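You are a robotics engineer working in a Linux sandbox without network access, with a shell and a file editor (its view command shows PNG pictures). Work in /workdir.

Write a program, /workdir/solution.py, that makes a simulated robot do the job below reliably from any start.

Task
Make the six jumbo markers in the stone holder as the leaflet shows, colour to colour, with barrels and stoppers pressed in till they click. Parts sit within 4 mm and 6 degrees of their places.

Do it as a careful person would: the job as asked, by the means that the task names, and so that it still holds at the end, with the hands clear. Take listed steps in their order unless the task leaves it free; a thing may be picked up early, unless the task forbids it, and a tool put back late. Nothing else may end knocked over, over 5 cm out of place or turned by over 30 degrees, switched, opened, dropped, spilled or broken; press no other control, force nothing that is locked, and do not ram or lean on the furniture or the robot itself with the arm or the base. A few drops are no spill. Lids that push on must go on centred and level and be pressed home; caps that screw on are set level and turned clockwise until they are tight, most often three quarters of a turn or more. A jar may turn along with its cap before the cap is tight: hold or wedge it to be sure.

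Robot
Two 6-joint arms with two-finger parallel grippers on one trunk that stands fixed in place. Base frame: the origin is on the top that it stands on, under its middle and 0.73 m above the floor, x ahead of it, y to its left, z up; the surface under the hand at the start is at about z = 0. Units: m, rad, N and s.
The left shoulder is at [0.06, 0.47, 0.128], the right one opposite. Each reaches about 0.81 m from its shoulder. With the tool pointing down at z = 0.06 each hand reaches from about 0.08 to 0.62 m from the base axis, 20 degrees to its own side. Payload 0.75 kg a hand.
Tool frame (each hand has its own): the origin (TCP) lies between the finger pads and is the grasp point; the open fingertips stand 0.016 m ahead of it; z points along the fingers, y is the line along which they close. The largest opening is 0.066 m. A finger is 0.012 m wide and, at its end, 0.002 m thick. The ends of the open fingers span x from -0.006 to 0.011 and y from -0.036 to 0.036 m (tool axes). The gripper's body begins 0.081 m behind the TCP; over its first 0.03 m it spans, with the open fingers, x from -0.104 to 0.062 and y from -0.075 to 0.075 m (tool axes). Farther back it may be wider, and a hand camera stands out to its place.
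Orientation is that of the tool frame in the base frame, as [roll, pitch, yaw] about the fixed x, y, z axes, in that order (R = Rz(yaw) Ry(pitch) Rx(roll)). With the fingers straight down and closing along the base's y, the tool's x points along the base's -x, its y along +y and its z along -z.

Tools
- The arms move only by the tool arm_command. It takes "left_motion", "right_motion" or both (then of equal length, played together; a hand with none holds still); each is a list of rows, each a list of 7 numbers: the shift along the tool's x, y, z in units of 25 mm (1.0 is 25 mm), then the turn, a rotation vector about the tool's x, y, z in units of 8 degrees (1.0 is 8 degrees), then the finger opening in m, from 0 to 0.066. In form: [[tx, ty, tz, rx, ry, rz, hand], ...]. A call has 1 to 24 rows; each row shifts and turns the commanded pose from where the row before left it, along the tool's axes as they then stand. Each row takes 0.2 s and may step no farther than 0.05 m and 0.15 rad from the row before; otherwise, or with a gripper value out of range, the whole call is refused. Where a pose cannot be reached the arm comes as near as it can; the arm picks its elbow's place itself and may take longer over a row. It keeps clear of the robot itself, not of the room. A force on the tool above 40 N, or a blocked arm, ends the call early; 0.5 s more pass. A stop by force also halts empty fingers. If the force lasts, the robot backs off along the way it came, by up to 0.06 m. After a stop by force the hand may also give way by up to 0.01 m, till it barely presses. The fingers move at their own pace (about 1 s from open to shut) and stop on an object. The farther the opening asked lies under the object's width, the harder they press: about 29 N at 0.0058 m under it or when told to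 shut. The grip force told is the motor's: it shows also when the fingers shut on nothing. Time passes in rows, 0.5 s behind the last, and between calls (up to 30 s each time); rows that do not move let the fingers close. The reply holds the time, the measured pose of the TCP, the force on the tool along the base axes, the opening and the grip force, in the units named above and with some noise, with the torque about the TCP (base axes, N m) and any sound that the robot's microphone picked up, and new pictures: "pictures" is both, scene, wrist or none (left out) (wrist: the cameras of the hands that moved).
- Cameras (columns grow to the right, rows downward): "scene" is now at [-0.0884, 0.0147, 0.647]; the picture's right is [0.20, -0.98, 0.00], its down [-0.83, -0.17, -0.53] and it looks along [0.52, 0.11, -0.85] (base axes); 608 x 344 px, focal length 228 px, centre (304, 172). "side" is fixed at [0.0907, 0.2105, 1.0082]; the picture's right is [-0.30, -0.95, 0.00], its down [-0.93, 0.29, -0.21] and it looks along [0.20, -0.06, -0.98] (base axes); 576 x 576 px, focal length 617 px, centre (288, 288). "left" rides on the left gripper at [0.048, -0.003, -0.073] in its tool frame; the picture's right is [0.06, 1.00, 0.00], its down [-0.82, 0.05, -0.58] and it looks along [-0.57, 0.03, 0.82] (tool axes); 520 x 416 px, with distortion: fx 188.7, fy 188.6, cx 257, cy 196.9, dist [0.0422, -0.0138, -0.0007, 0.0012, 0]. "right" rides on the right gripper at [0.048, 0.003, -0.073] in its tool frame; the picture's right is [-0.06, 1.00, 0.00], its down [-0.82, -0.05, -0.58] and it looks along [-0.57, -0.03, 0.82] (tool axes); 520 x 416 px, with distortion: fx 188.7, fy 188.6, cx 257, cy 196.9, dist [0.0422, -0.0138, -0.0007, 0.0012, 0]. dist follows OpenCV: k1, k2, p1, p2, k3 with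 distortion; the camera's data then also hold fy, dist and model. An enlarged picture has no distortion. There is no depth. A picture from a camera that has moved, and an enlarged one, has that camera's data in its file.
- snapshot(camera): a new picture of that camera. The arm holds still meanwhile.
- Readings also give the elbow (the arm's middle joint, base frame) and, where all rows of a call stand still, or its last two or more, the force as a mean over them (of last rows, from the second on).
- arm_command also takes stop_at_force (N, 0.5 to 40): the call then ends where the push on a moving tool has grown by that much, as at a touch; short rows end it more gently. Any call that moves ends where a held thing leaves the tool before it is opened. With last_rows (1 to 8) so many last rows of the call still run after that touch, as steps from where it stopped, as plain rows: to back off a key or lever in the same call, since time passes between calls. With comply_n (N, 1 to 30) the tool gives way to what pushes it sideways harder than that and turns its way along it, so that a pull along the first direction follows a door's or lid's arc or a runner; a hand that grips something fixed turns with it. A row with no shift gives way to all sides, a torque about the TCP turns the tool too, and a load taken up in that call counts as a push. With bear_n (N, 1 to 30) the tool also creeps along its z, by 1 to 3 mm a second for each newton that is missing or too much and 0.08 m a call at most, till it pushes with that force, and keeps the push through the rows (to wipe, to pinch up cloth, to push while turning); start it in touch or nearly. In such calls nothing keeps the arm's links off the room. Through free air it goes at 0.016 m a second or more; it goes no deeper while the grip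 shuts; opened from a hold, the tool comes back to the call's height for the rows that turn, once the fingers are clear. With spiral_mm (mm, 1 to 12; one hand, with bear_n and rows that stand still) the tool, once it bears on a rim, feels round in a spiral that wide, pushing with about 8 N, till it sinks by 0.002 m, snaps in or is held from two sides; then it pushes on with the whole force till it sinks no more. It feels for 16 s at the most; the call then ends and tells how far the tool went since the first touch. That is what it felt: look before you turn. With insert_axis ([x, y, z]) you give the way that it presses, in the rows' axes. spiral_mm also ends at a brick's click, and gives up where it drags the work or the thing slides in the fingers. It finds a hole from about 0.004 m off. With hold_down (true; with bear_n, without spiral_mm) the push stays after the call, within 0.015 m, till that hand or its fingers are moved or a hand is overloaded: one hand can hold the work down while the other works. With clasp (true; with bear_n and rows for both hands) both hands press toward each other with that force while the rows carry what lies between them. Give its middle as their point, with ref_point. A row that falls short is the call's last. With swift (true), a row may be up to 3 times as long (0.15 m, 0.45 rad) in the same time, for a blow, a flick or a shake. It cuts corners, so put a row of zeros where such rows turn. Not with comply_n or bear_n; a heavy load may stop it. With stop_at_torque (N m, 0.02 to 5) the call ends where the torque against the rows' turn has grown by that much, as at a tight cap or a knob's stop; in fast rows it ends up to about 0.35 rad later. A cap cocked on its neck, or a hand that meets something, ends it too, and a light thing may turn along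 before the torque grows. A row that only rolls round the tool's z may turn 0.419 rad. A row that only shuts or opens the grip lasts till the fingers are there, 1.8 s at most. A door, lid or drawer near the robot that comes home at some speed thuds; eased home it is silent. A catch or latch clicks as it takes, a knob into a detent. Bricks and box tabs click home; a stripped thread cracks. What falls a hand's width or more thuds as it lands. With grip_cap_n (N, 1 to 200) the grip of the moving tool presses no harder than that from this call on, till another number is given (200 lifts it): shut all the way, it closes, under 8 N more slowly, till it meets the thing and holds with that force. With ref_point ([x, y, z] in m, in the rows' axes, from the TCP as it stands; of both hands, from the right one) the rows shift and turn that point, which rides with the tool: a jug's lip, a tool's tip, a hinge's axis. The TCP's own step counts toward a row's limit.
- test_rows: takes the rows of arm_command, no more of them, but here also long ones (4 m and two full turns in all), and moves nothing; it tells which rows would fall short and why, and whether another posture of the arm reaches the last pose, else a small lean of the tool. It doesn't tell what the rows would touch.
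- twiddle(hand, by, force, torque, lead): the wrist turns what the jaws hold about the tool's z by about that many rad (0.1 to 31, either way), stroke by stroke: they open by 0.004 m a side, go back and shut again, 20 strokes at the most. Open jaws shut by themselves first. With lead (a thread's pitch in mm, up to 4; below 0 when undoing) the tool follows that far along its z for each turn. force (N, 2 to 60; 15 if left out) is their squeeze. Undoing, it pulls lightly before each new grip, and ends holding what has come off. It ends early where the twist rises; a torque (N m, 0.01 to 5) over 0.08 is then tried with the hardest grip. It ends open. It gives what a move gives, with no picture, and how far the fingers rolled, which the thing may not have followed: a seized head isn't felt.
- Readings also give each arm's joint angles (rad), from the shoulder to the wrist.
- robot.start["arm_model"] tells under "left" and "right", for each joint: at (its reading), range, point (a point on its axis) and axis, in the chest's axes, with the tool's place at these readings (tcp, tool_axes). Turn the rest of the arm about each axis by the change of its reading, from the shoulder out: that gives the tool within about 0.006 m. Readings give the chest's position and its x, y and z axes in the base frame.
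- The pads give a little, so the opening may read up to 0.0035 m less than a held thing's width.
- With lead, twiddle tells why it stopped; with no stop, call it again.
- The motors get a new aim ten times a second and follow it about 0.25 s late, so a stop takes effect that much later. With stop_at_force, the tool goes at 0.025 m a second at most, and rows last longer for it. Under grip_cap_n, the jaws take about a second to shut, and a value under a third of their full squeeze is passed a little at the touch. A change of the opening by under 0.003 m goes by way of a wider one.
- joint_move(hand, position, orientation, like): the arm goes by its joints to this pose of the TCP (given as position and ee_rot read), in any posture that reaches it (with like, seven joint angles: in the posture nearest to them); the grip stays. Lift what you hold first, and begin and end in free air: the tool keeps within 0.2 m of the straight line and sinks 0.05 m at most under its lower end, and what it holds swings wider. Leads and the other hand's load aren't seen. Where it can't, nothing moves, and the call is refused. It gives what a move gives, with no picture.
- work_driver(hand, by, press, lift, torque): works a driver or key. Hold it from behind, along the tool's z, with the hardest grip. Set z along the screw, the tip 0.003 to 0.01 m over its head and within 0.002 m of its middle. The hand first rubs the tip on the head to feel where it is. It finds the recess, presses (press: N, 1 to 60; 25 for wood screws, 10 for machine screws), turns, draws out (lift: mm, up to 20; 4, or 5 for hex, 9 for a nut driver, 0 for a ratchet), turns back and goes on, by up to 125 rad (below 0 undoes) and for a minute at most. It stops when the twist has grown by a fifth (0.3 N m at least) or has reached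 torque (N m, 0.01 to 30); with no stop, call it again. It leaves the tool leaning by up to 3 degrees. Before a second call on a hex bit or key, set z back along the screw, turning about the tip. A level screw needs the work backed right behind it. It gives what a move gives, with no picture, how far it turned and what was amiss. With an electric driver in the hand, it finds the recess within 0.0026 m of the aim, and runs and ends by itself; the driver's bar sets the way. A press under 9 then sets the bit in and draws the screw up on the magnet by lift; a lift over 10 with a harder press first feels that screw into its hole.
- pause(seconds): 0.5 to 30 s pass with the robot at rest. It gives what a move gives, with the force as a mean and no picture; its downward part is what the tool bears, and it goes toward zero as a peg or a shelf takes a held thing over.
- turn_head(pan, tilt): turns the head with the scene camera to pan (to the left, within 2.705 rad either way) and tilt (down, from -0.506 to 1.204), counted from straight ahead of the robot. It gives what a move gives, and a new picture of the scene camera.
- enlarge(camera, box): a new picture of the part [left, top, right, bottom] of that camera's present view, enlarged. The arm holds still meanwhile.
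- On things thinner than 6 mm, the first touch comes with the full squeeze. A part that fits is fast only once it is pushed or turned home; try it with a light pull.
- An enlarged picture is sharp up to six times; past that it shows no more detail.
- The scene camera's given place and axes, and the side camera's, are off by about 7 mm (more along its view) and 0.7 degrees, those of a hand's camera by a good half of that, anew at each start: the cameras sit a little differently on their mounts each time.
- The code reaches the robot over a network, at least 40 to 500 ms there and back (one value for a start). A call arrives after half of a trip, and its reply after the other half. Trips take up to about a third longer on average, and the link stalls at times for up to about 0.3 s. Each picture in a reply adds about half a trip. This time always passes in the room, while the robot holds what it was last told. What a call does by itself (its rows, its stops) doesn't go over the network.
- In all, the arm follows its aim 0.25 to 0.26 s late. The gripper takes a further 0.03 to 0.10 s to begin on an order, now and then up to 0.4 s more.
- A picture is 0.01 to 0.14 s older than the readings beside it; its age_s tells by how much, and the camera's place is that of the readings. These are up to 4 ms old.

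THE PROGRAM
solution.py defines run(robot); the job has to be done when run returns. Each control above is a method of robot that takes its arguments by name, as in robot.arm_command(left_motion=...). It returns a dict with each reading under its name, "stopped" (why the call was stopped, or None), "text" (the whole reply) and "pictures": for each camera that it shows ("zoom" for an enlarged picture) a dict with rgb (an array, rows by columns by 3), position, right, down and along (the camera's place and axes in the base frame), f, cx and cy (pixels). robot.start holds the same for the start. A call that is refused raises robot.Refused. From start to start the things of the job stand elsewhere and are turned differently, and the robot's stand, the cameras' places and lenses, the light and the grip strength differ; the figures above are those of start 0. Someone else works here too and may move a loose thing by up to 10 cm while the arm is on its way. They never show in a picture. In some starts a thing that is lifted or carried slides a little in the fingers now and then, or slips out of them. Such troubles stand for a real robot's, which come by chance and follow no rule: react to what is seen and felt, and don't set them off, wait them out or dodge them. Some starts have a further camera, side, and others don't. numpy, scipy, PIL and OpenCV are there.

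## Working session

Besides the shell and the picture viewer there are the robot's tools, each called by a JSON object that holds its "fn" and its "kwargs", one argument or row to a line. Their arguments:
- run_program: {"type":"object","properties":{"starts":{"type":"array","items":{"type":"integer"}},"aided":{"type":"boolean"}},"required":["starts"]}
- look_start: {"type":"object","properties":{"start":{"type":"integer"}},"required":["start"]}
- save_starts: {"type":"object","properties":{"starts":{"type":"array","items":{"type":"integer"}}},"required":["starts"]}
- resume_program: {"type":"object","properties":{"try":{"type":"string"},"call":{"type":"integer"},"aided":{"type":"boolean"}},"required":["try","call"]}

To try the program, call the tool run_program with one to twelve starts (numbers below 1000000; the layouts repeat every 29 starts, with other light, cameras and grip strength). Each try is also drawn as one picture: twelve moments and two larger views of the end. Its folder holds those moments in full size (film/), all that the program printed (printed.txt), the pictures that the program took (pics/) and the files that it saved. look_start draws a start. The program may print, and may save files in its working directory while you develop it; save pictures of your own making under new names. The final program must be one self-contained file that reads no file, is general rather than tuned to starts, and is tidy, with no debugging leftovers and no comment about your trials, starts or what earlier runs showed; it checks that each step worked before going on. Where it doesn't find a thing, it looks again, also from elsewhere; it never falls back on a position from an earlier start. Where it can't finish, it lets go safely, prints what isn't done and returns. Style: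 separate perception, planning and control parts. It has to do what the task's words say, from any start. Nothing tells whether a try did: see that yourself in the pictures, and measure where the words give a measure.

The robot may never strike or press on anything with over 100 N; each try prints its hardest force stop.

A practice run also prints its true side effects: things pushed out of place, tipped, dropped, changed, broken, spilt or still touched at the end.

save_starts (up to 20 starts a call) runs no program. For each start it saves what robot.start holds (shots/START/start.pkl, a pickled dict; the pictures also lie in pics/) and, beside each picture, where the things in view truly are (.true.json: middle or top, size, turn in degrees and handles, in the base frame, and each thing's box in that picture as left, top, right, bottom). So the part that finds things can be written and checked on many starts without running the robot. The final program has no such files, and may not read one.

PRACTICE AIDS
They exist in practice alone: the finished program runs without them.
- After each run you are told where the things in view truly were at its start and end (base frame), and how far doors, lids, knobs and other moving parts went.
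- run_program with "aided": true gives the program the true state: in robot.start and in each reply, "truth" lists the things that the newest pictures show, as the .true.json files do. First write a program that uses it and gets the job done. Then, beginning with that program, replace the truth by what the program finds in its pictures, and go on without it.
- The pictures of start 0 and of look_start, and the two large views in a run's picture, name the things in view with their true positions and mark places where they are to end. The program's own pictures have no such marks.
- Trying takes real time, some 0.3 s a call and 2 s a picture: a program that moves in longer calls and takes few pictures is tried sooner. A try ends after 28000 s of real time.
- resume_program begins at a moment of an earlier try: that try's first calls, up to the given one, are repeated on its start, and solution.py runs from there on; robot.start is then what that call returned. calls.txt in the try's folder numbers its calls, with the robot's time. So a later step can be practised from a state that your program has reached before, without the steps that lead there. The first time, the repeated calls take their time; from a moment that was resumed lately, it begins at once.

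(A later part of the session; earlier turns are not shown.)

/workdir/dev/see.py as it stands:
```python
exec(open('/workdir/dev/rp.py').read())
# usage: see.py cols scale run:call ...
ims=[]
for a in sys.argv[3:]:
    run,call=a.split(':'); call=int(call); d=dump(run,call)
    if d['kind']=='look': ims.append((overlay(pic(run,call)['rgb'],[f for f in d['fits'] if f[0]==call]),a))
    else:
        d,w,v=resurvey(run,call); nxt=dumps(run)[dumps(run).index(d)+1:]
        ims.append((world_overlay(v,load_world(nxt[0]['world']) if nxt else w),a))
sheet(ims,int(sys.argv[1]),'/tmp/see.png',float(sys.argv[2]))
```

```bash
cd /workdir; cat src/f_arm.py src/g_hand.py
```

```text
# ======================================================================================
# Control: one arm
# ======================================================================================

FULLY_OPEN = 0.066
TOUCH = 6.0  # N: a growth of the force that the joints' friction does not explain


def line(a, b, stride):
    """Poses from a (left out) to b, no farther apart than one row may step."""
    rotation = rotvec_of(b.R @ a.R.T)
    count = int(max(1, np.ceil(norm(b.p - a.p) / stride), np.ceil(norm(rotation) / 0.14)))
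    return [Pose(a.p + share * (b.p - a.p), turn(share * rotation) @ a.R) for share in np.arange(1, count + 1) / count]


class Arm:
    """Moves one arm and keeps its readings."""

    def __init__(self, robot, side):
        self.robot, self.side = robot, side
        chest = Pose(robot.start["chest position"], np.transpose(robot.start["chest axes"]))
        self.linkage = Linkage(chest(np.array(robot.start["arm_model"][side]["point"][1])))
        self.sounds = []      # heard lately: a snap as a part clicks in, a pop as it comes undone
        self.read(robot.start)
        self.aim = self.tool  # where the rows have left the commanded pose
        self.asked_opening = FULLY_OPEN
        self.drag = 3.0       # the upward force that friction shows on the way down

    def read(self, reply):
        self.tool = Pose(reply[f"{self.side}_position"],
                         Rotation.from_euler("xyz", reply[f"{self.side}_ee_rot"]).as_matrix())
        self.force = np.array(reply[f"{self.side}_ft_force"])
        self.opening = reply[f"{self.side}_grip_width"]
        self.sounds += re.findall(r"\b(snap|pop)\b", reply["text"])

    @property
    def clicked(self):
        return self.sounds[-1:] == ["snap"]

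    @property
    def grip(self):
        return self.linkage.grip(self.tool)

    @property
    def push(self):
        """How hard the hand presses down on something."""
        return self.force[2] - self.drag

    def command(self, *aims, stride=0.045):
        """Lead the commanded pose through these tool poses."""
        rows = []
        for aim in aims:
            for pose in line(self.aim, aim, stride):
                step = self.aim.inverse() @ pose
                rows.append(np.r_[step.p / 0.025, rotvec_of(step.R) / np.radians(8), self.asked_opening].tolist())
                self.aim = pose
        for first in range(0, len(rows), 24):
            reply = self.robot.arm_command(**{f"{self.side}_motion": rows[first:first + 24]})
            self.read(reply)
            trace(self, rows, reply)  # DEV
            if reply["stopped"] or "out of reach" in reply["text"]:
                self.aim = self.tool
                raise Trouble(f"the {self.side} arm stopped: {reply['stopped'] or 'out of reach'}")

    def shift(self, by, stride=0.045):
        self.command(self.aim.shifted(by), stride=stride)

    def set_opening(self, opening):
        if opening != self.asked_opening:
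            self.asked_opening = float(min(opening, FULLY_OPEN))
            self.command(self.aim)

    def nudge(self, by, twist, about):
        """Shift the commanded pose, and turn it about this point of the grip's frame."""
        self.command(self.aim.turned(turn(twist), self.tool(about)).shifted(by))

    def lead(self):
        """The commanded pose, with its height counted from the measured one."""
        return self.aim.shifted(-self.tool.p * UP)

    def relax(self, lead):
        """Gently stop pressing, so that the hand does not jump when the fingers open: go back to the lead before the touch."""
        self.command(lead.shifted(self.tool.p * UP), stride=0.004)

    def follow(self, legs):
        """Go along a route, coming to rest after each leg so that no corner is cut."""
        for leg in legs:
            tools = self.linkage.tool(leg)
            self.command(*(tools[i] for i in range(1, len(tools.p))))

    def lower(self, goal, point, tolerance, short=0.0):
        """Bring the grip down to its goal pose, steering so that this point of its frame comes out right.

        The joints' friction keeps the path straight only while they turn one way, so a miss is
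        mended by rising and coming down again. A touch may end the way so far short of the goal.
        """
        for attempt in range(4):
            forces, lead = [], self.lead()
            for _ in range(16):
                miss = goal(point) - self.grip(point)
                sideways, height = miss * LEVEL, -miss[2]
                if height < 0.0012:
                    break
                twist = rotvec_of(goal.R @ self.grip.R.T)
                gain = 0.5 if norm(sideways) < 0.001 else 0.9
                lead = self.lead() if self.push < 1.0 else lead
                self.nudge(gain * sideways - np.clip(0.55 * height, 0.002, 0.02) * UP,
                           twist * (height > 0.012 and norm(twist) > 0.012), point)
                if self.push > TOUCH:
                    if not short or (self.grip(point) - goal(point))[2] > short:
                        raise Trouble(f"the {self.side} hand met something on its way down")
                    return self.relax(lead)
                forces.append(self.force[2])
            if len(forces) > 2:
                self.drag = max(np.median(forces[-3:]), 2.0)
            note("  lowered", attempt, miss * 1000)  # DEV
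            if norm(sideways) < tolerance * (1 + 0.25 * attempt) or attempt == 3:
                return
            self.shift(0.024 * UP + 0.5 * sideways)

    def touch_down(self, farthest, step, force):
        """Go down in steps till the hand presses with this force, then stop pressing."""
        lead = self.lead()
        for _ in range(round(farthest / step)):
            if self.push > force:
                break
            lead = self.lead() if self.push < 1.0 else lead
            self.shift(-step * UP)
        self.relax(lead)

    def draw_up(self, height):
        """Rise on a straight line. As the joints' friction changes sides, the hand would swing toward the shoulder."""
        start = self.tool.p
        self.shift(0.003 * unit((start - self.linkage.shoulder) * LEVEL) + 0.014 * UP)
        for _ in range(8):
            if self.tool.p[2] > start[2] + height:
                break
            self.shift(0.7 * (start - self.tool.p) * LEVEL + 0.012 * UP)


# ======================================================================================
# Control: taking and setting parts by sight and feel
# ======================================================================================

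NEAR = 0.008          # the gap at the last look
DRAW = 0.033          # the straight rise that frees a part from its hole
HARDEST_PRESS = 22.0  # N
FEELERS = (0.0, -0.0016, 0.0016)  # a picture tells distance least well, so a hole is felt for along the line of sight
# How far a hand may be from where it is thought to be: at first, after a move across the table, and after a look.
UNSURE, FORETOLD, SEEN = 0.04, 0.016, 0.006


class Replan(Exception):
    """A close look or a touch shows that the plan for this move has to be made anew."""


class Hand:
    """An arm with its camera and the part that it holds."""

    def __init__(self, arm, eye, planner):
        self.arm, self.eye, self.planner, self.world = arm, eye, planner, planner.world
        self.side = arm.side
        self.held = self.in_hand = None
        self.tries = 0         # at setting the held part down
        self.parked = self.calibrated = False
        self.oriented = False  # whether the last block that it looked for was in its place
        self.doubt = UNSURE

    # ---------------------------------------------------------------- moving about

    def hull(self):
        hull = gripper_hull(max(self.arm.opening, self.arm.asked_opening))
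        return np.vstack([hull, part_hull(self.held.shape, self.in_hand)]) if self.held else hull

    def go(self, grip):
        self.parked = False
        if norm(grip.p - self.arm.grip.p) > 0.12:
            self.doubt = max(self.doubt, FORETOLD)
        self.arm.follow(self.planner.route(self.side, self.arm.grip, grip, self.hull()))

    def go_near(self, grip):
        self.arm.linkage.expect(grip)
        self.doubt = FORETOLD if self.oriented else UNSURE
        self.go(self.planner.vantage(self.side, grip, self.hull()))

    def park(self, ahead=0.335):
        """Wait at the arm's own side, out of the way of the other arm and of the head's view."""
        if not self.parked:
            if not self.holding() and self.arm.asked_opening == 0.0:
                self.arm.set_opening(self.arm.opening + 0.012)
            self.go_near(Pose((ahead, self.arm.linkage.shoulder[1], 0.25), attitude([np.sin(0.5), 0.0, -np.cos(0.5)])))
            self.parked = True

    def holding(self):
        """Whether the fingers still have the held part between them."""
        if self.held and self.arm.opening < 2 * self.held.shape.radius - 0.006:
            self.held.fall(self.arm.grip.p)
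            self.held = None
        return self.held is not None

    def check_hold(self):
        part = self.held
        if not self.holding():
            raise Trouble(f"the {part.name} has left the {self.side} hand")

    # ---------------------------------------------------------------- looking

    def calibrate(self):
        """Find the camera's place by the fingertips, against another background if they do not show well."""
        for ahead in (0.335, 0.27, 0.4):
            if self.calibrated or self.held:
                return
            self.parked &= ahead == 0.335
            self.park(ahead)
            self.arm.set_opening(FULLY_OPEN)
            self.calibrated = self.eye.calibrate(self.arm.grip, self.arm.opening)

    def look(self, block, settled=False, but=None, insist=True):
        """Take a picture, measure the held part in it, and set the arm's readings right by a block if that shows."""
        look = self.eye.look(self.world, self.arm.grip, self.arm.opening)
        dump_look(self, look, block, self.doubt, settled)  # DEV
        if self.held:
            self.check_hold()
            in_hand = look.measure_held(self.held, self.in_hand, settled)
            if in_hand is None:
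                raise Replan
            self.in_hand = in_hand
        if block and look.locate(block, self.doubt, but):
            self.arm.linkage.correct(self.arm.tool, look.grip, look.located)
            self.oriented, self.doubt = True, SEEN
            note("  offset", self.side, self.arm.linkage.offset * 1000, np.degrees(rotvec_of(self.arm.linkage.grip_in_tool.R)))  # DEV
        elif block and look.should_show(block):
            self.oriented = False
            if insist:
                raise Trouble(f"the {block.name} is not where it was")
        return look

    def look_from(self, spot, distance):
        """A look down at a spot with open fingers."""
        self.arm.asked_opening = FULLY_OPEN
        self.go_near(self.planner.pointing_at(self.side, spot, distance, 0.2))
        return self.look(self.world.block_beside(spot), insist=False)

    def refind(self, part, first=False):
        """Bring a part's pose up to date with a look; a loose one is sought farther if need be."""
        look = self.look(part.block or self.world.block_beside(part.pose.p))
        if part.block:
            pose = look.measure(part, self.doubt)
        else:
            pose = (not first and look.measure(part, self.doubt, least_share=0.8)) or look.search(part, part.pose.p)
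        if not pose:
            part.doubt_place()
            raise Trouble(f"the {part.name} is not where it was")
        if part.shape is STOPPER and not part.block:
            pose = look.rested(part.shape, pose)
        error = (part.pose(part.shape.tip / 2) - pose(part.shape.tip / 2)) * LEVEL
        if not look.located and norm(error) < self.doubt:  # the part is then the best landmark for what stands beside it
            self.arm.linkage.offset += error
            self.doubt, pose = SEEN, pose.shifted(error)
        part.put(pose, part.block, part.hole)

    # ---------------------------------------------------------------- taking

    def take(self, part, grip):
        """Take a part by this grip pose and draw it out of its hole."""
        arm, shape, planned = self.arm, part.shape, part.pose
        lift = clearing_lift(shape, planned, grip.inverse() @ planned)

        def goal(gap=-lift):
            pose = part.pose
            if angle_between(pose.axis, planned.axis) > 0.25 or norm(pose.p - planned.p) > 0.025:
                raise Replan
            swing = np.eye(3) if part.upright else turn_onto(planned.axis, pose.axis)
            return grip.turned(swing, planned.p).shifted(pose.p - planned.p + (lift + gap) * UP)

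        if not (self.oriented or part.block):
            self.look_from(self.world.block_beside(planned.p, np.inf).pose.p, 0.2)
        arm.asked_opening = working_opening(shape)
        self.go_near(goal(HOVER))
        self.refind(part, first=True)
        self.go(goal(HOVER - 0.006))
        self.refind(part)
        if not part.block:
            (grip, room), planned = self.planner.eased(self.side, part, goal()), part.pose
            if room < least_room(part) - 0.001:
                raise Replan
        arm.lower(goal(NEAR - 0.006), PINCH, 0.003)
        self.refind(part)
        if norm((goal()(PINCH) - arm.grip(PINCH)) * LEVEL) > 0.009:
            raise Replan
        arm.lower(goal(), PINCH, 0.0025, short=0.004)
        arm.set_opening(0.0)
        if abs(arm.opening - 2 * shape.radius + 0.0015) > 0.003:
            arm.set_opening(working_opening(shape))
            raise Trouble(f"the fingers did not close on the {part.name}")
        found = arm.grip.inverse() @ part.pose
        self.held, self.in_hand, self.tries = part, Pose(found.p * (1, 0, 1), attitude(unit(found.axis * (1, 0, 1)))), 0
        note("  took", part.name, found.p * 1000, np.degrees(slant_of(found)), found.axis)  # DEV
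        by_block = self.world.block_beside(part.pose.p, 0.03)
        part.put(None)
        if by_block:
            arm.draw_up(DRAW)

    # ---------------------------------------------------------------- setting

    def put(self, grip, seat):
        """Set the held part into a seat, with the hand turned about as in this grip pose."""
        arm, part = self.arm, self.held
        arm.sounds, part.clicked = [], False

        def goal(gap):
            pose = self.world.final_seat(part).pose if seat.host else seat.pose
            swing = turn_onto(grip.R @ self.in_hand.axis, pose.axis)
            if norm(rotvec_of(swing)) > 0.2:
                raise Replan
            R = swing @ grip.R
            return Pose(pose.p - R @ self.in_hand.p + (seat.depth + gap) * (pose.axis if seat.depth else UP), R)

        def sight(settled=False):
            look = self.look(seat.block, settled)
            if look.located and seat.host and seat.host.shape is BARREL:
                seat.host.put(look.measure(seat.host, 0.003) or seat.host.pose, seat.block, seat.hole)

        self.go_near(goal(HOVER).shifted(-0.05 * grip.axis * LEVEL))  # from farther back, more of the block shows
        self.look(seat.block)
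        for feeler in FEELERS:
            self.go(goal(HOVER))
            sight()
            if not seat.depth:
                arm.lower(goal(0.012), PINCH, 0.004)
                arm.touch_down(0.03, 0.002, 2.5)
                return self.settle_in(seat)
            if self.doubt > SEEN:
                raise Replan
            aside = feeler * unit(np.cross(grip.R[:, 1], UP))
            arm.lower(goal(NEAR).shifted(aside), self.in_hand(part.shape.tip), 0.002)
            sight(settled=True)
            arm.lower(goal(0.0015).shifted(aside), self.in_hand(part.shape.tip), 0.0008 if part.shape is STOPPER else 0.0015)
            start = goal(0.0).shifted(aside) @ self.in_hand
            if self.click_in(start, seat) if part.shape.clicks and seat.host else self.insert(start, seat):
                return self.settle_in(seat)
            note("REPLAN put feeler", feeler)  # DEV
            arm.draw_up(DRAW)

    def insert(self, start, seat, to_click=False):
        """Lead the held part down from the mouth of its hole, where it has the start pose; whether it arrives.

        The soft joints give way under the push, which each step makes up for.
        """
        arm, shape = self.arm, self.held.shape
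        pinch, lead, facing = -pinch_of(self.in_hand) * UP, arm.lead(), arm.grip.R
        for _ in range(40):
            self.check_hold()
            pose = arm.grip @ self.in_hand
            depth = (start.p - pose.p) @ start.axis
            note("  depth", round(depth * 1000, 1), "push", round(arm.push, 1), "tip", (pose(shape.tip) - start(shape.tip)) * 1000, "top", (pose.p - start.p) * 1000)  # DEV
            allowed = HARDEST_PRESS if to_click and depth > 0.5 * seat.depth else TOUCH
            if arm.clicked or arm.push > allowed or depth > seat.depth + (0.008 if to_click else -0.003):
                break
            steered = shape.tip + (pinch - shape.tip) * np.clip(depth / 0.015, 0.0, 1.0)
            sideways = (start(steered - depth * UP) - pose(steered)) * LEVEL
            step, pressing = 0.003 if shape is STOPPER or depth < 0.002 else 0.005, arm.push > 2.5
            lead = lead if pressing else arm.lead()
            arm.nudge((0.9 if pressing else 0.5) * sideways - step * start.axis,
                      0.8 * pressing * rotvec_of(facing @ arm.grip.R.T), PINCH)
        arrived = arm.clicked or depth > seat.depth - 0.004
        arm.relax(lead)
        return arrived

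    def click_in(self, start, seat):
        """Like insert, but press on for a click, and again if there is none or it comes undone as the hand relaxes."""
        for _ in range(3):
            if not self.insert(start, seat, to_click=True):
                return False
            if self.arm.clicked:
                break
        return True

    def release(self, lift):
        """Open the fingers and rise."""
        shape, self.held = self.held.shape, None
        self.arm.set_opening(working_opening(shape))
        self.arm.shift(lift * UP)

    def settle_in(self, seat):
        """Let go of the held part in its seat, rise and see that it is there."""
        part, shape, host = self.held, self.held.shape, seat.host
        self.check_hold()
        if host and shape is CORE:
            part.fitted = True
        elif host:
            part.put(host.pose.shifted((FITTED_TOP[shape] - FITTED_TOP[host.shape]) * host.pose.axis), seat.block, seat.hole)
        elif seat.block:
            part.stand_in(seat.block, seat.hole, RACKED_TOP[shape])
        else:
            part.put(seat.pose)
        self.release(clearing_lift(shape, seat.pose, self.in_hand) + 0.03)
        if not host:
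            return
        look = self.look(seat.block, but=part)
        topmost = host if shape is CORE else part
        pose = look.measure(topmost, SEEN)
        if not pose or (shape is CORE and not look.shows_bore(host)):
            part.lose(seat.pose.p)
            raise Trouble(f"the {part.name} does not show in its place")
        topmost.put(pose, seat.block, seat.hole)
        note("  SEATED", part.name, topmost.local.p * 1000, topmost.local.axis)  # DEV

    def lay_down(self):
        """Set the held part on the table by feel alone."""
        part = self.held
        spot = min(self.planner.free_spots(part), key=lambda spot: norm(spot - self.arm.linkage.shoulder),
                   default=self.arm.grip.p * LEVEL)
        self.go_near(self.planner.pointing_at(self.side, spot + (part.shape.length + 0.02) * UP, 0.0, 0.6))
        self.arm.touch_down(self.arm.grip.p[2] + 0.01, 0.005, 3.0)
        part.fall(spot)
        self.release(0.06)
```

```bash
cd /workdir; cat src/h_job.py; cat dev/ev.sh dev/tr.sh; ls runs | grep ^029
```

```text
# ======================================================================================
# Control: the whole job
# ======================================================================================

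STEPS_PER_PART = 24
SEARCHES_PER_PART = 2


class Job:
    """Makes the markers part by part, and looks at the whole table anew after anything untoward."""

    def __init__(self, robot):
        self.robot, self.world = robot, World()
        arms = [Arm(robot, side) for side in ("left", "right")]
        self.planner = Planner(self.world, {arm.side: arm.linkage for arm in arms})
        self.hands = {arm.side: Hand(arm, Eye(robot, arm.side), self.planner) for arm in arms}
        self.surveyed = False  # whether the last survey can still be trusted

    def use(self, side):
        for hand in self.hands.values():
            if hand.side != side:
                hand.park()
        return self.hands[side]

    # ---------------------------------------------------------------- finding out

    def survey(self):
        for hand in sorted(self.hands.values(), key=lambda hand: hand.parked):
            hand.park()
            hand.calibrate()
        held = [hand.held for hand in self.hands.values() if hand.holding()]
        missed = [self.world.holder, *self.world.racks.values()]
        for view in overviews(self.robot):
            dump_survey(self, view)  # DEV
            missed = Survey(self.world, view, view.stated).update(missed, held)
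            if not missed:
                break
        if self.world.holder in missed:
            raise Trouble("the holder is not in sight")
        self.surveyed = True

    def look_at(self, spot, distance):
        return self.use(self.planner.nearer_side(spot)).look_from(spot, distance)

    def seek(self, part):
        """Look with the hands' cameras for a part that the head does not see: in its marker, its rack and all over."""
        host, rack_seats = self.world.host(part), self.world.rack_seats(part)
        note("SEEK", part.name, part.last_seen)  # DEV
        look = self.look_at(host.pose.p, part.shape.length / 2 + 0.03)
        if not look.shows_bore(host):
            part.put(*look.search_seats(part, [self.world.final_seat(part)]))
        elif part.shape is CORE:
            part.fitted = look.shows_core(host)
        if rack_seats and not (part.fitted or part.local):
            look = self.look_at(np.mean([seat.pose.p for seat in rack_seats], axis=0), 0.1)
            part.put(*look.search_seats(part, rack_seats))
        for tried, spot in enumerate(self.planner.search_spots(part)):
            if part.fitted or part.local:
                break
            part.put(self.look_at(spot, 0.18).search(part, None if tried else spot))
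        if not (part.fitted or part.local):
            part.vain_searches += 1
            raise Trouble(f"the {part.name} is nowhere in sight")

    def heed_sounds(self, part):
        """A barrel or stopper in its seat is only fitted if the last thing heard of it was its click."""
        for hand in self.hands.values():
            if hand.arm.sounds:
                part.clicked, hand.arm.sounds = hand.arm.clicked, []
        if part.shape.clicks and part.block is self.world.holder:
            part.fitted = part.clicked
            note("CLICKS", part.name, part.fitted)  # DEV

    # ---------------------------------------------------------------- moving parts

    def move(self, part):
        """Take a part and bring it into its marker, or to where the next move can."""
        move = self.planner.plan(part)
        if not move:
            print(f"there is no way to take the {part.name} where it seems to be; looking again")
            note("NOWAY", part.name, part.pose.p, part.pose.axis)  # DEV
            self.surveyed = not part.block  # a loose part is then sought from close by
            part.doubt_place()
            return
        note("TAKE", part.name, move.side, round(move.cost, 1), part.pose.p, part.pose.axis)  # DEV
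        hand = self.use(move.side)
        try:
            hand.take(part, move.grip)
        except Trouble:
            part.failed_takes += (move,)
            raise
        self.carry(hand, move.seat)

    def carry(self, hand, seat):
        """Bring the held part into a seat, or if that keeps failing, set it down somewhere."""
        part = hand.held
        while hand.held and hand.tries < 7:
            hand.tries += 1
            move = self.planner.plan_held(hand.side, part, hand.in_hand, [seat]) if seat and hand.tries <= 4 else None
            if not move:
                for seats in self.planner.interim_seats(part):
                    move = move or self.planner.plan_held(hand.side, part, hand.in_hand, seats)
            if not move:
                break
            note("PUT", part.name, hand.side, round(move.cost, 1), "final" if move.seat.host else move.seat.pose.p)  # DEV
            try:
                with suppress(Replan):
                    hand.put(move.grip, move.seat)
            finally:
                if hand.held:
                    note("REPLAN put")  # DEV
                    part.failed_puts += (move,)
        if hand.held:
            hand.lay_down()
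            self.surveyed = False

    def clear_hands(self):
        """Set down what is still held, and take both hands away from the work."""
        for hand in sorted(self.hands.values(), key=lambda hand: hand.parked):
            for attempt in range(3):
                with suppress(Exception):
                    if hand.holding() and attempt == 0:
                        self.carry(hand, None)
                    if hand.holding():
                        hand.lay_down()
                    hand.park()

    # ---------------------------------------------------------------- the steps in their order

    def advance(self, part):
        """Do the next thing that brings a part nearer to its place."""
        if not self.surveyed:
            self.survey()
        hand = next((hand for hand in self.hands.values() if hand.holding()), None)
        if hand:
            self.carry(hand, self.world.final_seat(part) if hand.held is part else None)
        elif part.local:
            self.move(part)
        else:
            self.seek(part)

    def fit(self, part):
        part.vain_searches = 0
        for _ in range(STEPS_PER_PART):
            try:
                with suppress(Replan):
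                    self.advance(part)
            except Exception as mishap:  # whatever it was, the way on is to look again
                note("TROUBLE", mishap, "" if isinstance(mishap, Trouble) else traceback.format_exc())  # DEV
                print(f"{mishap}; looking again")
                dev_limit()  # DEV
                self.surveyed = False
            self.heed_sounds(part)
            if part.fitted or part.vain_searches == SEARCHES_PER_PART:
                return

    def work(self):
        for shape in (BARREL, CORE, STOPPER):
            self.surveyed = False
            for colour in 2 * list(range(len(COLOURS))):  # a part that has failed gets a second turn
                part = self.world.parts[shape, colour]
                if self.world.is_due(part):
                    self.fit(part)

    def report(self):
        missing = [part.name for part in self.world.parts.values() if not part.fitted]
        print("Not fitted: " + ", ".join(missing) if missing else "All six markers are made.")


def run(robot):
    robot = watched(robot)  # DEV
    job = Job(robot)
    try:
        job.work()
    finally:
        job.clear_hands()
        saveall()  # DEV
        job.report()
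#!/bin/bash
# ev.sh run first count : events with call numbers
awk '/^ +\[[lr] #/{split($2,a,"#"); c=a[2]} /^  LOOK|^SURVEY/{c=substr($2,2)} /^(TAKE|PUT|DROPPED|TROUBLE|REPLAN|SEEK|NOWAY|  took|  SEATED)/{print c, $0}' /workdir/runs/$1/trace.txt | sed 's/np.float64//g; s/\([0-9]\.[0-9][0-9]\)[0-9]*/\1/g; s/  */ /g' | cut -c1-105 | awk -v f=$2 '$1>=f' | head -${3:-40}
#!/bin/bash
# tr.sh run pattern before after
grep -v '   loose' /workdir/runs/$1/trace.txt | grep -B${3:-10} -A${4:-0} -m${5:-9} "$2" | sed 's/np.float64//g' | cut -c1-175
029_start2044
029_start2046
029_start3000
029_start3002
029_start3004
029_start3005
029_start3006
029_start3007
029_start3008
029_start3009
029_start3010
029_start3011
```

```bash
cd /workdir; grep -n "^#\(68[0-9]\|69[0-9]\|7[0-5][0-9]\) " runs/029_start2044/trace.txt | head -1; awk '/^#? *676 /,/^#? *756 /' runs/029_start2044/trace.txt | cut -c1-230 | head -130; head -3 runs/029_start2044/trace.txt
```

```text
      [l #1 t=3.2 n=13 p=[330.5 469.9 268.5] e=[ 0.53  0.18 -0.92] a=1.0 f=[ 3.5 -0.1  3.1] w=65.9]  
      [l #2 t=4.1 n=1 p=[330.7 469.8 264.5] e=[ 0.73  0.08 -0.76] a=1.0 f=[3.4 0.9 2.8] w=65.9]  
    mount 111 0.99 [ 43.85  -2.72 -69.88]
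```

```bash
cd /workdir; awk '/\[[lr] #676 /,/\[[lr] #756 /' runs/029_start2044/trace.txt | grep -v "   loose" | sed 's/np.float64//g; s/  */ /g' | cut -c1-170 | head -170
```

```text
 [r #676 t=735.5 n=6 p=[182.6 90.4 213.7] e=[ 0.35 -1.77 5.36] a=0.8 f=[-0.5 1.8 2. ] w=17.6] 
 LOOK #677 right span 0.016
 held kept orange stopper 63 0.86 [-2.59 0.01 9.11] 62.59 [16.05 -0.16 18.78]
 locate holder 328 0.82 [-3.05 0.41 -2.86] [ 0.37 -0.35 -1.28] 1
 offset right [-6.31 2.38 -1.64] [ 0.91 -0.02 3.54]
 [r #678 t=737.4 n=3 p=[217.9 134.4 210.9] e=[-0.74 -3.77 -2.81] a=0.6 f=[-0.3 -7. -0.7] w=17.6] 
 [r #679 t=738.3 n=1 p=[218. 137. 209.2] e=[-0.64 -1.17 6.19] a=0.8 f=[-0.3 0.6 2.7] w=17.6] 
 LOOK #680 right span 0.006
 held kept orange stopper 64 0.88 [-2.6 0.01 9.2 ] 62.86 [16.09 -0.15 18.78]
 locate holder 202 0.89 [3.03 0.09 2.07] [ 0.01 0.22 -0.11] 1
 offset right [-3.13 2.37 0.22] [0.93 0.1 3.75]
 measure orange barrel 78 1.0 [-0.67 -0.44 0.13] [-0. -0.01 1. ]
 [r #681 t=739.9 n=1 p=[215.5 138.3 189.6] e=[-0.2 -0.31 5.82] a=0.8 f=[0.1 1.1 2.6] w=17.6] 
 [r #682 t=740.7 n=1 p=[214.3 137.9 181.8] e=[-0.71 0.07 6.51] a=0.7 f=[-0.2 1.4 2.7] w=17.6] 
 [r #683 t=741.7 n=1 p=[214.2 138. 178.3] e=[-0.98 0.38 7.19] a=0.6 f=[-0.2 1. 2.6] w=17.6] 
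 [r #684 t=742.6 n=1 p=[213.8 138.4 175.6] e=[-1.62 1.04 6.73] a=0.6 f=[0.1 1.9 2.5] w=17.6] 
 [r #685 t=743.5 n=1 p=[214.1 136.7 171.2] e=[-2.11 0.17 4.33] a=0.5 f=[-0.4 2.8 2. ] w=17.6] 
 lowered 0 [0.58 0.86 3.04]
 LOOK #686 right span 0.006
 held kept orange stopper 64 0.88 [-2.6 0.01 9.2 ] 62.86 [16.09 -0.15 18.78]
 locate holder 173 0.69 [ 0.82 -1.85 0.45] [0.25 0.61 0.03] 1
 offset right [-2.27 0.52 0.39] [0.6 0.26 4.31]
 measure orange barrel 64 0.85 [ 0.55 -1.22 -0.18] [ 0. -0.02 1. ]
 [r #687 t=745.0 n=1 p=[214.8 136.6 168.6] e=[-1.91 -1.22 3.81] a=0.3 f=[-0.3 -2.7 2.2] w=17.6] 
 lowered 0 [-0.11 1.63 -1.14]
 [r #688 t=745.9 n=1 p=[214.6 137.3 171.7] e=[ -2.06 -1.33 -17.09] a=1.8 f=[ 0.5 0.1 -3.5] w=17.6] 
 [r #689 t=746.8 n=1 p=[214.5 138.6 174.7] e=[ -2.32 -1.54 -11.88] a=1.3 f=[ 0.4 -1.8 -2.8] w=17.6] 
 [r #690 t=747.7 n=1 p=[215. 139. 176.4] e=[-1.97 -1.22 -6.28] a=0.9 f=[-0.2 -0.7 -0.7] w=17.6] 
 [r #691 t=748.6 n=1 p=[215.2 140.2 178.4] e=[-1.64 0.19 0.57] a=0.4 f=[0.4 0.4 0.8] w=17.6] 
 [r #692 t=749.4 n=1 p=[215.2 139. 174.8] e=[-1.21 0.7 2.97] a=0.4 f=[-0.3 4.1 2.2] w=17.6] 
 [r #693 t=750.3 n=1 p=[215.3 139.3 174.6] e=[-0.85 1.42 6.82] a=0.7 f=[-0.1 1.2 2.1] w=17.6] 
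 [r #694 t=751.2 n=1 p=[215.4 137.2 169.5] e=[-0.16 0.53 5.69] a=0.7 f=[-0.4 0.3 2.6] w=17.6] 
 [r #695 t=752.0 n=1 p=[215.4 136.9 168.3] e=[ 0.53 -0.52 6.49] a=0.7 f=[-0.9 0.5 2.9] w=17.6] 
 lowered 1 [-0.76 1.13 -0.9 ]
 [r #696 t=752.9 n=1 p=[213.9 136.2 167.6] e=[ -0.59 -1.79 -18.21] a=1.8 f=[ 1.1 0.4 -4. ] w=17.6] 
 lowered 2 [0.84 2.79 0.07]
 [r #697 t=753.8 n=1 p=[214. 137.6 192.3] e=[ -0.91 -1.78 -17.51] a=1.9 f=[ 0.1 1.3 -3.8] w=17.6] 
 [r #698 t=754.7 n=1 p=[217.8 137.6 192.9] e=[ 2.47 -1.31 -3.09] a=1.0 f=[0. 7. 0.2] w=17.6] 
 [r #699 t=755.5 n=1 p=[214.1 137.2 186.8] e=[ 1.71 -2. 4.82] a=0.6 f=[-0.3 1.9 2.5] w=17.6] 
 [r #700 t=756.4 n=1 p=[214.3 136.3 179.1] e=[ 1.7 -3.34 7.8 ] a=0.9 f=[-0.9 0.3 2.4] w=17.6] 
 [r #701 t=757.3 n=1 p=[214.4 138.4 172.6] e=[ 1.66 -2.51 7.81] a=0.9 f=[0.4 1.2 2.2] w=17.6] 
 [r #702 t=758.2 n=1 p=[214.2 139.1 169.4] e=[ 1.43 -1.47 7.54] a=0.9 f=[0.1 1. 2.4] w=17.6] 
 [r #703 t=759.1 n=1 p=[213.9 139.1 166.8] e=[ 0.88 -0.22 6.94] a=1.0 f=[0.7 2.7 2.9] w=17.6] 
 lowered 3 [ 0.55 -1.44 0.45]
 depth -1.0 push 0.5 tip [-0.54 1.42 1.05] top [-0.65 1.23 1.04]
 [r #704 t=760.2 n=1 p=[214. 139.1 166.5] e=[0.71 0.45 9.64] a=1.2 f=[-0.3 -0.9 6.2] w=17.6] 
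 depth -0.8 push 3.8 tip [-0.39 1.53 0.8 ] top [-0.55 1.26 0.79]
 [r #705 t=761.0 n=1 p=[214. 139.1 166.6] e=[ 0.39 1.79 12.69] a=1.7 f=[0.7 2. 6.5] w=17.6] 
 depth -0.9 push 4.1 tip [-0.38 1.65 0.93] top [-0.54 1.28 0.92]
 [r #706 t=761.9 n=1 p=[213.9 138.9 166.4] e=[-0.03 3.09 15.4 ] a=2.0 f=[0.4 6.3 9. ] w=17.6] 
 depth -0.7 push 6.6 tip [-0.49 1.42 0.72] top [-0.65 1.08 0.71]
 [r #707 t=763.2 n=3 p=[213.5 137.4 158.3] e=[ 0.48 -1.92 -1.16] a=0.5 f=[-0.4 -7.3 -1.1] w=17.6] heard: snap
REPLAN put feeler 0.0
 [r #708 t=764.1 n=1 p=[213.4 138.9 158.4] e=[ -0.35 -3.33 -15.06] a=1.8 f=[-0.7 -8.8 -7. ] w=17.6] 
 [r #709 t=765.0 n=1 p=[213.4 138.8 158.6] e=[ -0.42 -2.38 -26.86] a=2.6 f=[ 0.6 -1.5 -10.1] w=17.2] 
 [r #710 t=765.9 n=1 p=[213.5 138.6 160.3] e=[ -0.39 -1.6 -37.16] a=3.7 f=[ 1.1 3.2 -11.2] w=17.2] 
 [r #711 t=766.8 n=1 p=[213. 138.5 161.6] e=[ -0.89 -0.86 -47.86] a=4.5 f=[ 1.2 7.2 -14.7] w=17.2] 
 [r #712 t=767.6 n=1 p=[212.9 138.6 163.9] e=[ -1.34 0.01 -57.56] a=5.3 f=[ 2.1 11.8 -16.7] w=17.8] 
 [r #713 t=768.5 n=1 p=[212.1 140.8 171.5] e=[ -2.56 3.05 -61.96] a=5.7 f=[ 0.8 16.4 -13.3] w=17.8] 
 [r #714 t=769.5 n=1 p=[211.6 142.3 177.2] e=[ -4.04 6.93 -68.26] a=6.3 f=[ 2.1 23.7 -13.6] w=17.8] heard: pop
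 [r #715 t=770.4 n=1 p=[215.3 141.3 180.5] e=[ -1.67 9.36 -76.96] a=7.2 f=[ 3.2 29.3 -14.7] w=17.8] 
 [r #716 t=771.6 n=1 p=[215.5 140.9 187. ] e=[ -0.21 11.69 -82.46] a=7.2 f=[0.6 2.6 1.4] w=17.8] stopped in row 1 (right hand): the arm was blocked; the commanded pose is
REPLAN put
TROUBLE the right arm stopped: stopped in row 1 (right hand): the arm was blocked; the commanded pose is now the measured one 
 [r #717 t=772.9 n=3 p=[215.1 141.9 246.3] e=[ -0.4 1. -17.45] a=1.8 f=[ 0.3 1.1 -3.9] w=17.8] stops so far: 1
 [r #718 t=778.1 n=23 p=[ 341.9 -476.6 261.1] e=[ 2.6 -0.78 -1.84] a=1.0 f=[ 4.1 -0.4 2.1] w=17.8] stops so far: 1
SURVEY #723
 block holder [0.17 0.18 0. ] 429 0.69 13
 block core rack [ 0.29 -0.11 0. ] 204 0.94 0
 block barrel rack [0.33 0.4 0. ] 132 0.97 0
 found yellow stopper 1.04 [1.04, 0.72, 0.69, 0.65, 0.65, 0.55]
 found green stopper 1.1 [1.1, 0.66, 0.61, 0.58, 0.57, 0.41]
 found blue stopper 0.87 [0.87, 0.72, 0.67, 0.66, 0.63, 0.34]
 found purple stopper 0.99 [0.99, 0.99, 0.99, 0.6, 0.49, 0.3, 0.0, 0.0]
PUT orange stopper right 3.5 final
 [r #724 t=787.6 n=23 p=[182. 84.1 260. ] e=[-0.88 -4.22 -2.02] a=0.9 f=[-0.3 -6.2 -1.2] w=17.8] stops so far: 1
 [r #725 t=788.7 n=2 p=[184.7 86.3 213. ] e=[ 1.82 -2.02 5.31] a=0.4 f=[-0.3 0.8 2.4] w=17.8] stops so far: 1
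 LOOK #726 right span 0.016
 held kept orange stopper 30 0.42 [-2.08 0.01 9.2 ] 61.88 [16.43 0.35 19.1 ]
 held moved orange stopper 26 0.39 [-0.84 -1.76 4.55] 53.14 [15.95 -2.4 17.14]
 locate holder 244 0.66 [-5.3 2.49 -2.04] [ 0.12 -0.86 -1.27] 1
 offset right [-7.68 3.45 -0.89] [ 1.74 -0.33 3.24]
 [r #727 t=791.4 n=5 p=[219.5 131.7 211.6] e=[-0.89 -3.28 -1.38] a=0.5 f=[-1.1 -6.5 0. ] w=17.8] stops so far: 1
 [r #728 t=792.3 n=1 p=[219.7 134.9 207.6] e=[-0.69 -0.08 4.88] a=0.5 f=[-0.5 1.1 2.7] w=17.8] stops so far: 1
 LOOK #729 right span 0.006
 held kept orange stopper 30 0.41 [-1.74 -0.12 8.47] 61.26 [16.67 0.5 18.56]
 held moved orange stopper 24 0.38 [ 9.8 0.29 15.88] -105.45 [-10.45 0.08 10.29]
 locate holder 139 0.59 [ 3.29 -1.47 1.28] [ 0.7 0.74 -0.21] 1
 offset right [-4.06 1.7 0.54] [ 1.47 -0.49 4.23]
 measure orange barrel 17 0.21 [2.15 2.1 0.13] [ 0.02 -0. 1. ]
 [r #730 t=794.2 n=1 p=[217.9 138.4 188.5] e=[-0.18 0.81 4. ] a=0.7 f=[0.3 0.1 1.6] w=17.8] stops so far: 1
 [r #731 t=795.1 n=1 p=[218.8 137.4 180.7] e=[1.1 0.04 4. ] a=0.2 f=[0.1 0.2 2.1] w=17.8] stops so far: 1
 [r #732 t=796.0 n=1 p=[218.7 137.7 176.8] e=[ 2.66 -0.35 3.59] a=0.2 f=[-0.4 0.2 2.8] w=17.8] stops so far: 1
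 [r #733 t=796.9 n=1 p=[217. 138.4 175.6] e=[ 2.52 -0.12 4.39] a=0.1 f=[0.2 1. 2.6] w=17.8] stops so far: 1
 [r #734 t=797.8 n=1 p=[216.9 138.7 175.6] e=[2.42 0.27 6.39] a=0.4 f=[ 0.7 -0.8 3.6] w=17.8] stops so far: 1
 [r #735 t=798.7 n=1 p=[216.7 138.9 175.6] e=[2.21 0.76 8.39] a=0.6 f=[0.3 1. 5. ] w=17.8] stops so far: 1
 [r #736 t=799.6 n=1 p=[216.6 138.3 173.8] e=[2.05 0.58 8.59] a=0.5 f=[0.7 0.5 4.4] w=17.8] stops so far: 1
 lowered 0 [ 0.28 -0.24 0.51]
 LOOK #737 right span 0.006
 held kept orange stopper 33 0.46 [-1.74 -0.12 8.47] 61.26 [16.66 0.5 18.56]
 held moved orange stopper 36 0.5 [-2.05 -0.03 8.82] 60.94 [16.3 0.63 19.01]
 locate holder 186 0.58 [-0.12 -1.31 0.66] [-0.08 0.23 0.03] 1
 offset right [-4.18 0.42 0.89] [ 1.37 -0.29 4.35]
 measure orange barrel 50 0.45 [0.13 0.06 0.27] [ 0. -0.01 1. ]
 [r #738 t=801.4 n=1 p=[216.6 139.3 170.6] e=[1.6 0.52 8.86] a=0.6 f=[-1.1 -0.8 5. ] w=17.8] stops so far: 1
 [r #739 t=802.2 n=1 p=[216.6 139.8 170.5] e=[ 1.37 0.95 10.76] a=0.8 f=[-1.4 1. 5.4] w=17.8] stops so far: 1
 [r #740 t=803.1 n=1 p=[216.6 140. 170.1] e=[ 1.16 1.35 12.36] a=1.0 f=[0.5 1.4 6.1] w=17.8] stops so far: 1
 [r #741 t=804.0 n=1 p=[216.6 140.3 170. ] e=[ 0.96 2. 14.26] a=1.2 f=[0. 0.6 7.5] w=17.8] stops so far: 1
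 [r #742 t=804.9 n=1 p=[216.5 140. 169.1] e=[ 0.54 2.69 15.36] a=1.3 f=[0. 1.5 8.3] w=17.8] stops so far: 1
 [r #743 t=805.7 n=1 p=[216.5 140.2 168.9] e=[ 0.33 3.3 17.16] a=1.5 f=[-0.5 0.4 8.3] w=17.5] stops so far: 1
 [r #744 t=806.6 n=1 p=[216.4 139.3 167.6] e=[-0.15 3.42 17.86] a=1.7 f=[-0.3 5.4 9.7] w=17.5] stops so far: 1
 lowered 0 [ 0.49 -0.33 -0.28]
 depth -1.8 push 1.4 tip [-0.49 0.31 1.78] top [-0.73 0.01 1.77]
 [r #745 t=807.5 n=1 p=[216.5 139.3 167.6] e=[-0.29 3.54 20.86] a=1.9 f=[-1. 1.4 9.6] w=17.5] stops so far: 1
 depth -1.8 push 1.3 tip [-0.38 0.39 1.8 ] top [-0.63 0.03 1.79]
 [r #746 t=808.3 n=1 p=[216.6 139.6 167.5] e=[-0.38 4. 23.76] a=2.2 f=[-0.5 0.9 11.4] w=17.5] stops so far: 1
 depth -1.7 push 3.1 tip [-0.24 0.82 1.74] top [-0.53 0.36 1.73]
 [r #747 t=809.2 n=1 p=[216.5 138.8 162. ] e=[-0.66 4.03 21.17] a=2.2 f=[-0.3 2.3 9.7] w=17.5] stops so far: 1
 depth 3.8 push 1.4 tip [-0.45 -0.08 -3.8 ] top [-0.64 -0.47 -3.81]
 [r #748 t=810.1 n=1 p=[216.6 139.2 158.4] e=[-0.8 4.27 20.57] a=2.2 f=[0.1 1.9 9.2] w=17.5] heard: snap stops so far: 1
 depth 7.4 push 0.9 tip [-0.37 0.33 -7.4 ] top [-0.55 -0.07 -7.42]
 [r #749 t=811.0 n=1 p=[216.7 139.2 158.2] e=[-0.46 4.43 20.97] a=2.3 f=[0.5 3.4 9.3] w=17.5] stops so far: 1
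 [r #750 t=812.0 n=1 p=[216.4 136. 143.7] e=[-0.76 1.23 6.47] a=0.7 f=[-0.8 0.8 1.9] w=33.5] stops so far: 1
 [r #751 t=812.9 n=1 p=[215.8 136.7 159.3] e=[ -1.36 1.93 -17.31] a=2.0 f=[ 0.8 1. -3.7] w=33.5] stops so far: 1
 LOOK #752 right span 0.006
 locate holder 218 0.87 [ 1.64 -0.21 -0.14] [0.43 0.59 0.55] 1
 offset right [-3.19 0.69 0.75] [ 0.53 -0.36 4.69]
 measure orange stopper 45 0.9 [1.32 0.56 0.78] [ 0.02 -0.01 1. ]
 SEATED orange stopper [-64.67 -0.35 153.28] [-0.02 -0. 1. ]
CLICKS orange stopper True
TAKE yellow stopper left 0.2 [0.43 0.11 0.02] [-0. -0. 1.]
 [r #753 t=815.5 n=4 p=[215.6 139.5 244.2] e=[ -0.2 2.8 -19.2] a=2.0 f=[-0.6 0.7 -3.6] w=33.5] stops so far: 1
 [r #754 t=820.8 n=23 p=[ 347.2 -474.9 261.5] e=[ 6.47 0.59 -1.07] a=0.9 f=[ 3.6 -0.6 2. ] w=33.5] stops so far: 1
 [l #755 t=824.0 n=13 p=[424.5 110.9 263.7] e=[-1.8 3.3 1.76] a=0.4 f=[-5.9 4.4 -3.6] w=33.6] stops so far: 1
 [l #756 t=825.9 n=6 p=[427.1 108.1 98.7] e=[0.8 0.5 7.81] a=0.3 f=[0.6 0.2 2.1] w=33.6] stops so far: 1
```

```bash
cd /workdir; export OMP_NUM_THREADS=1 OPENBLAS_NUM_THREADS=1; python3 dev/see.py 2 1.3 029_start2044:686 029_start2044:726 029_start2044:729 029_start2044:737 && echo ok
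```

```text
ok
```

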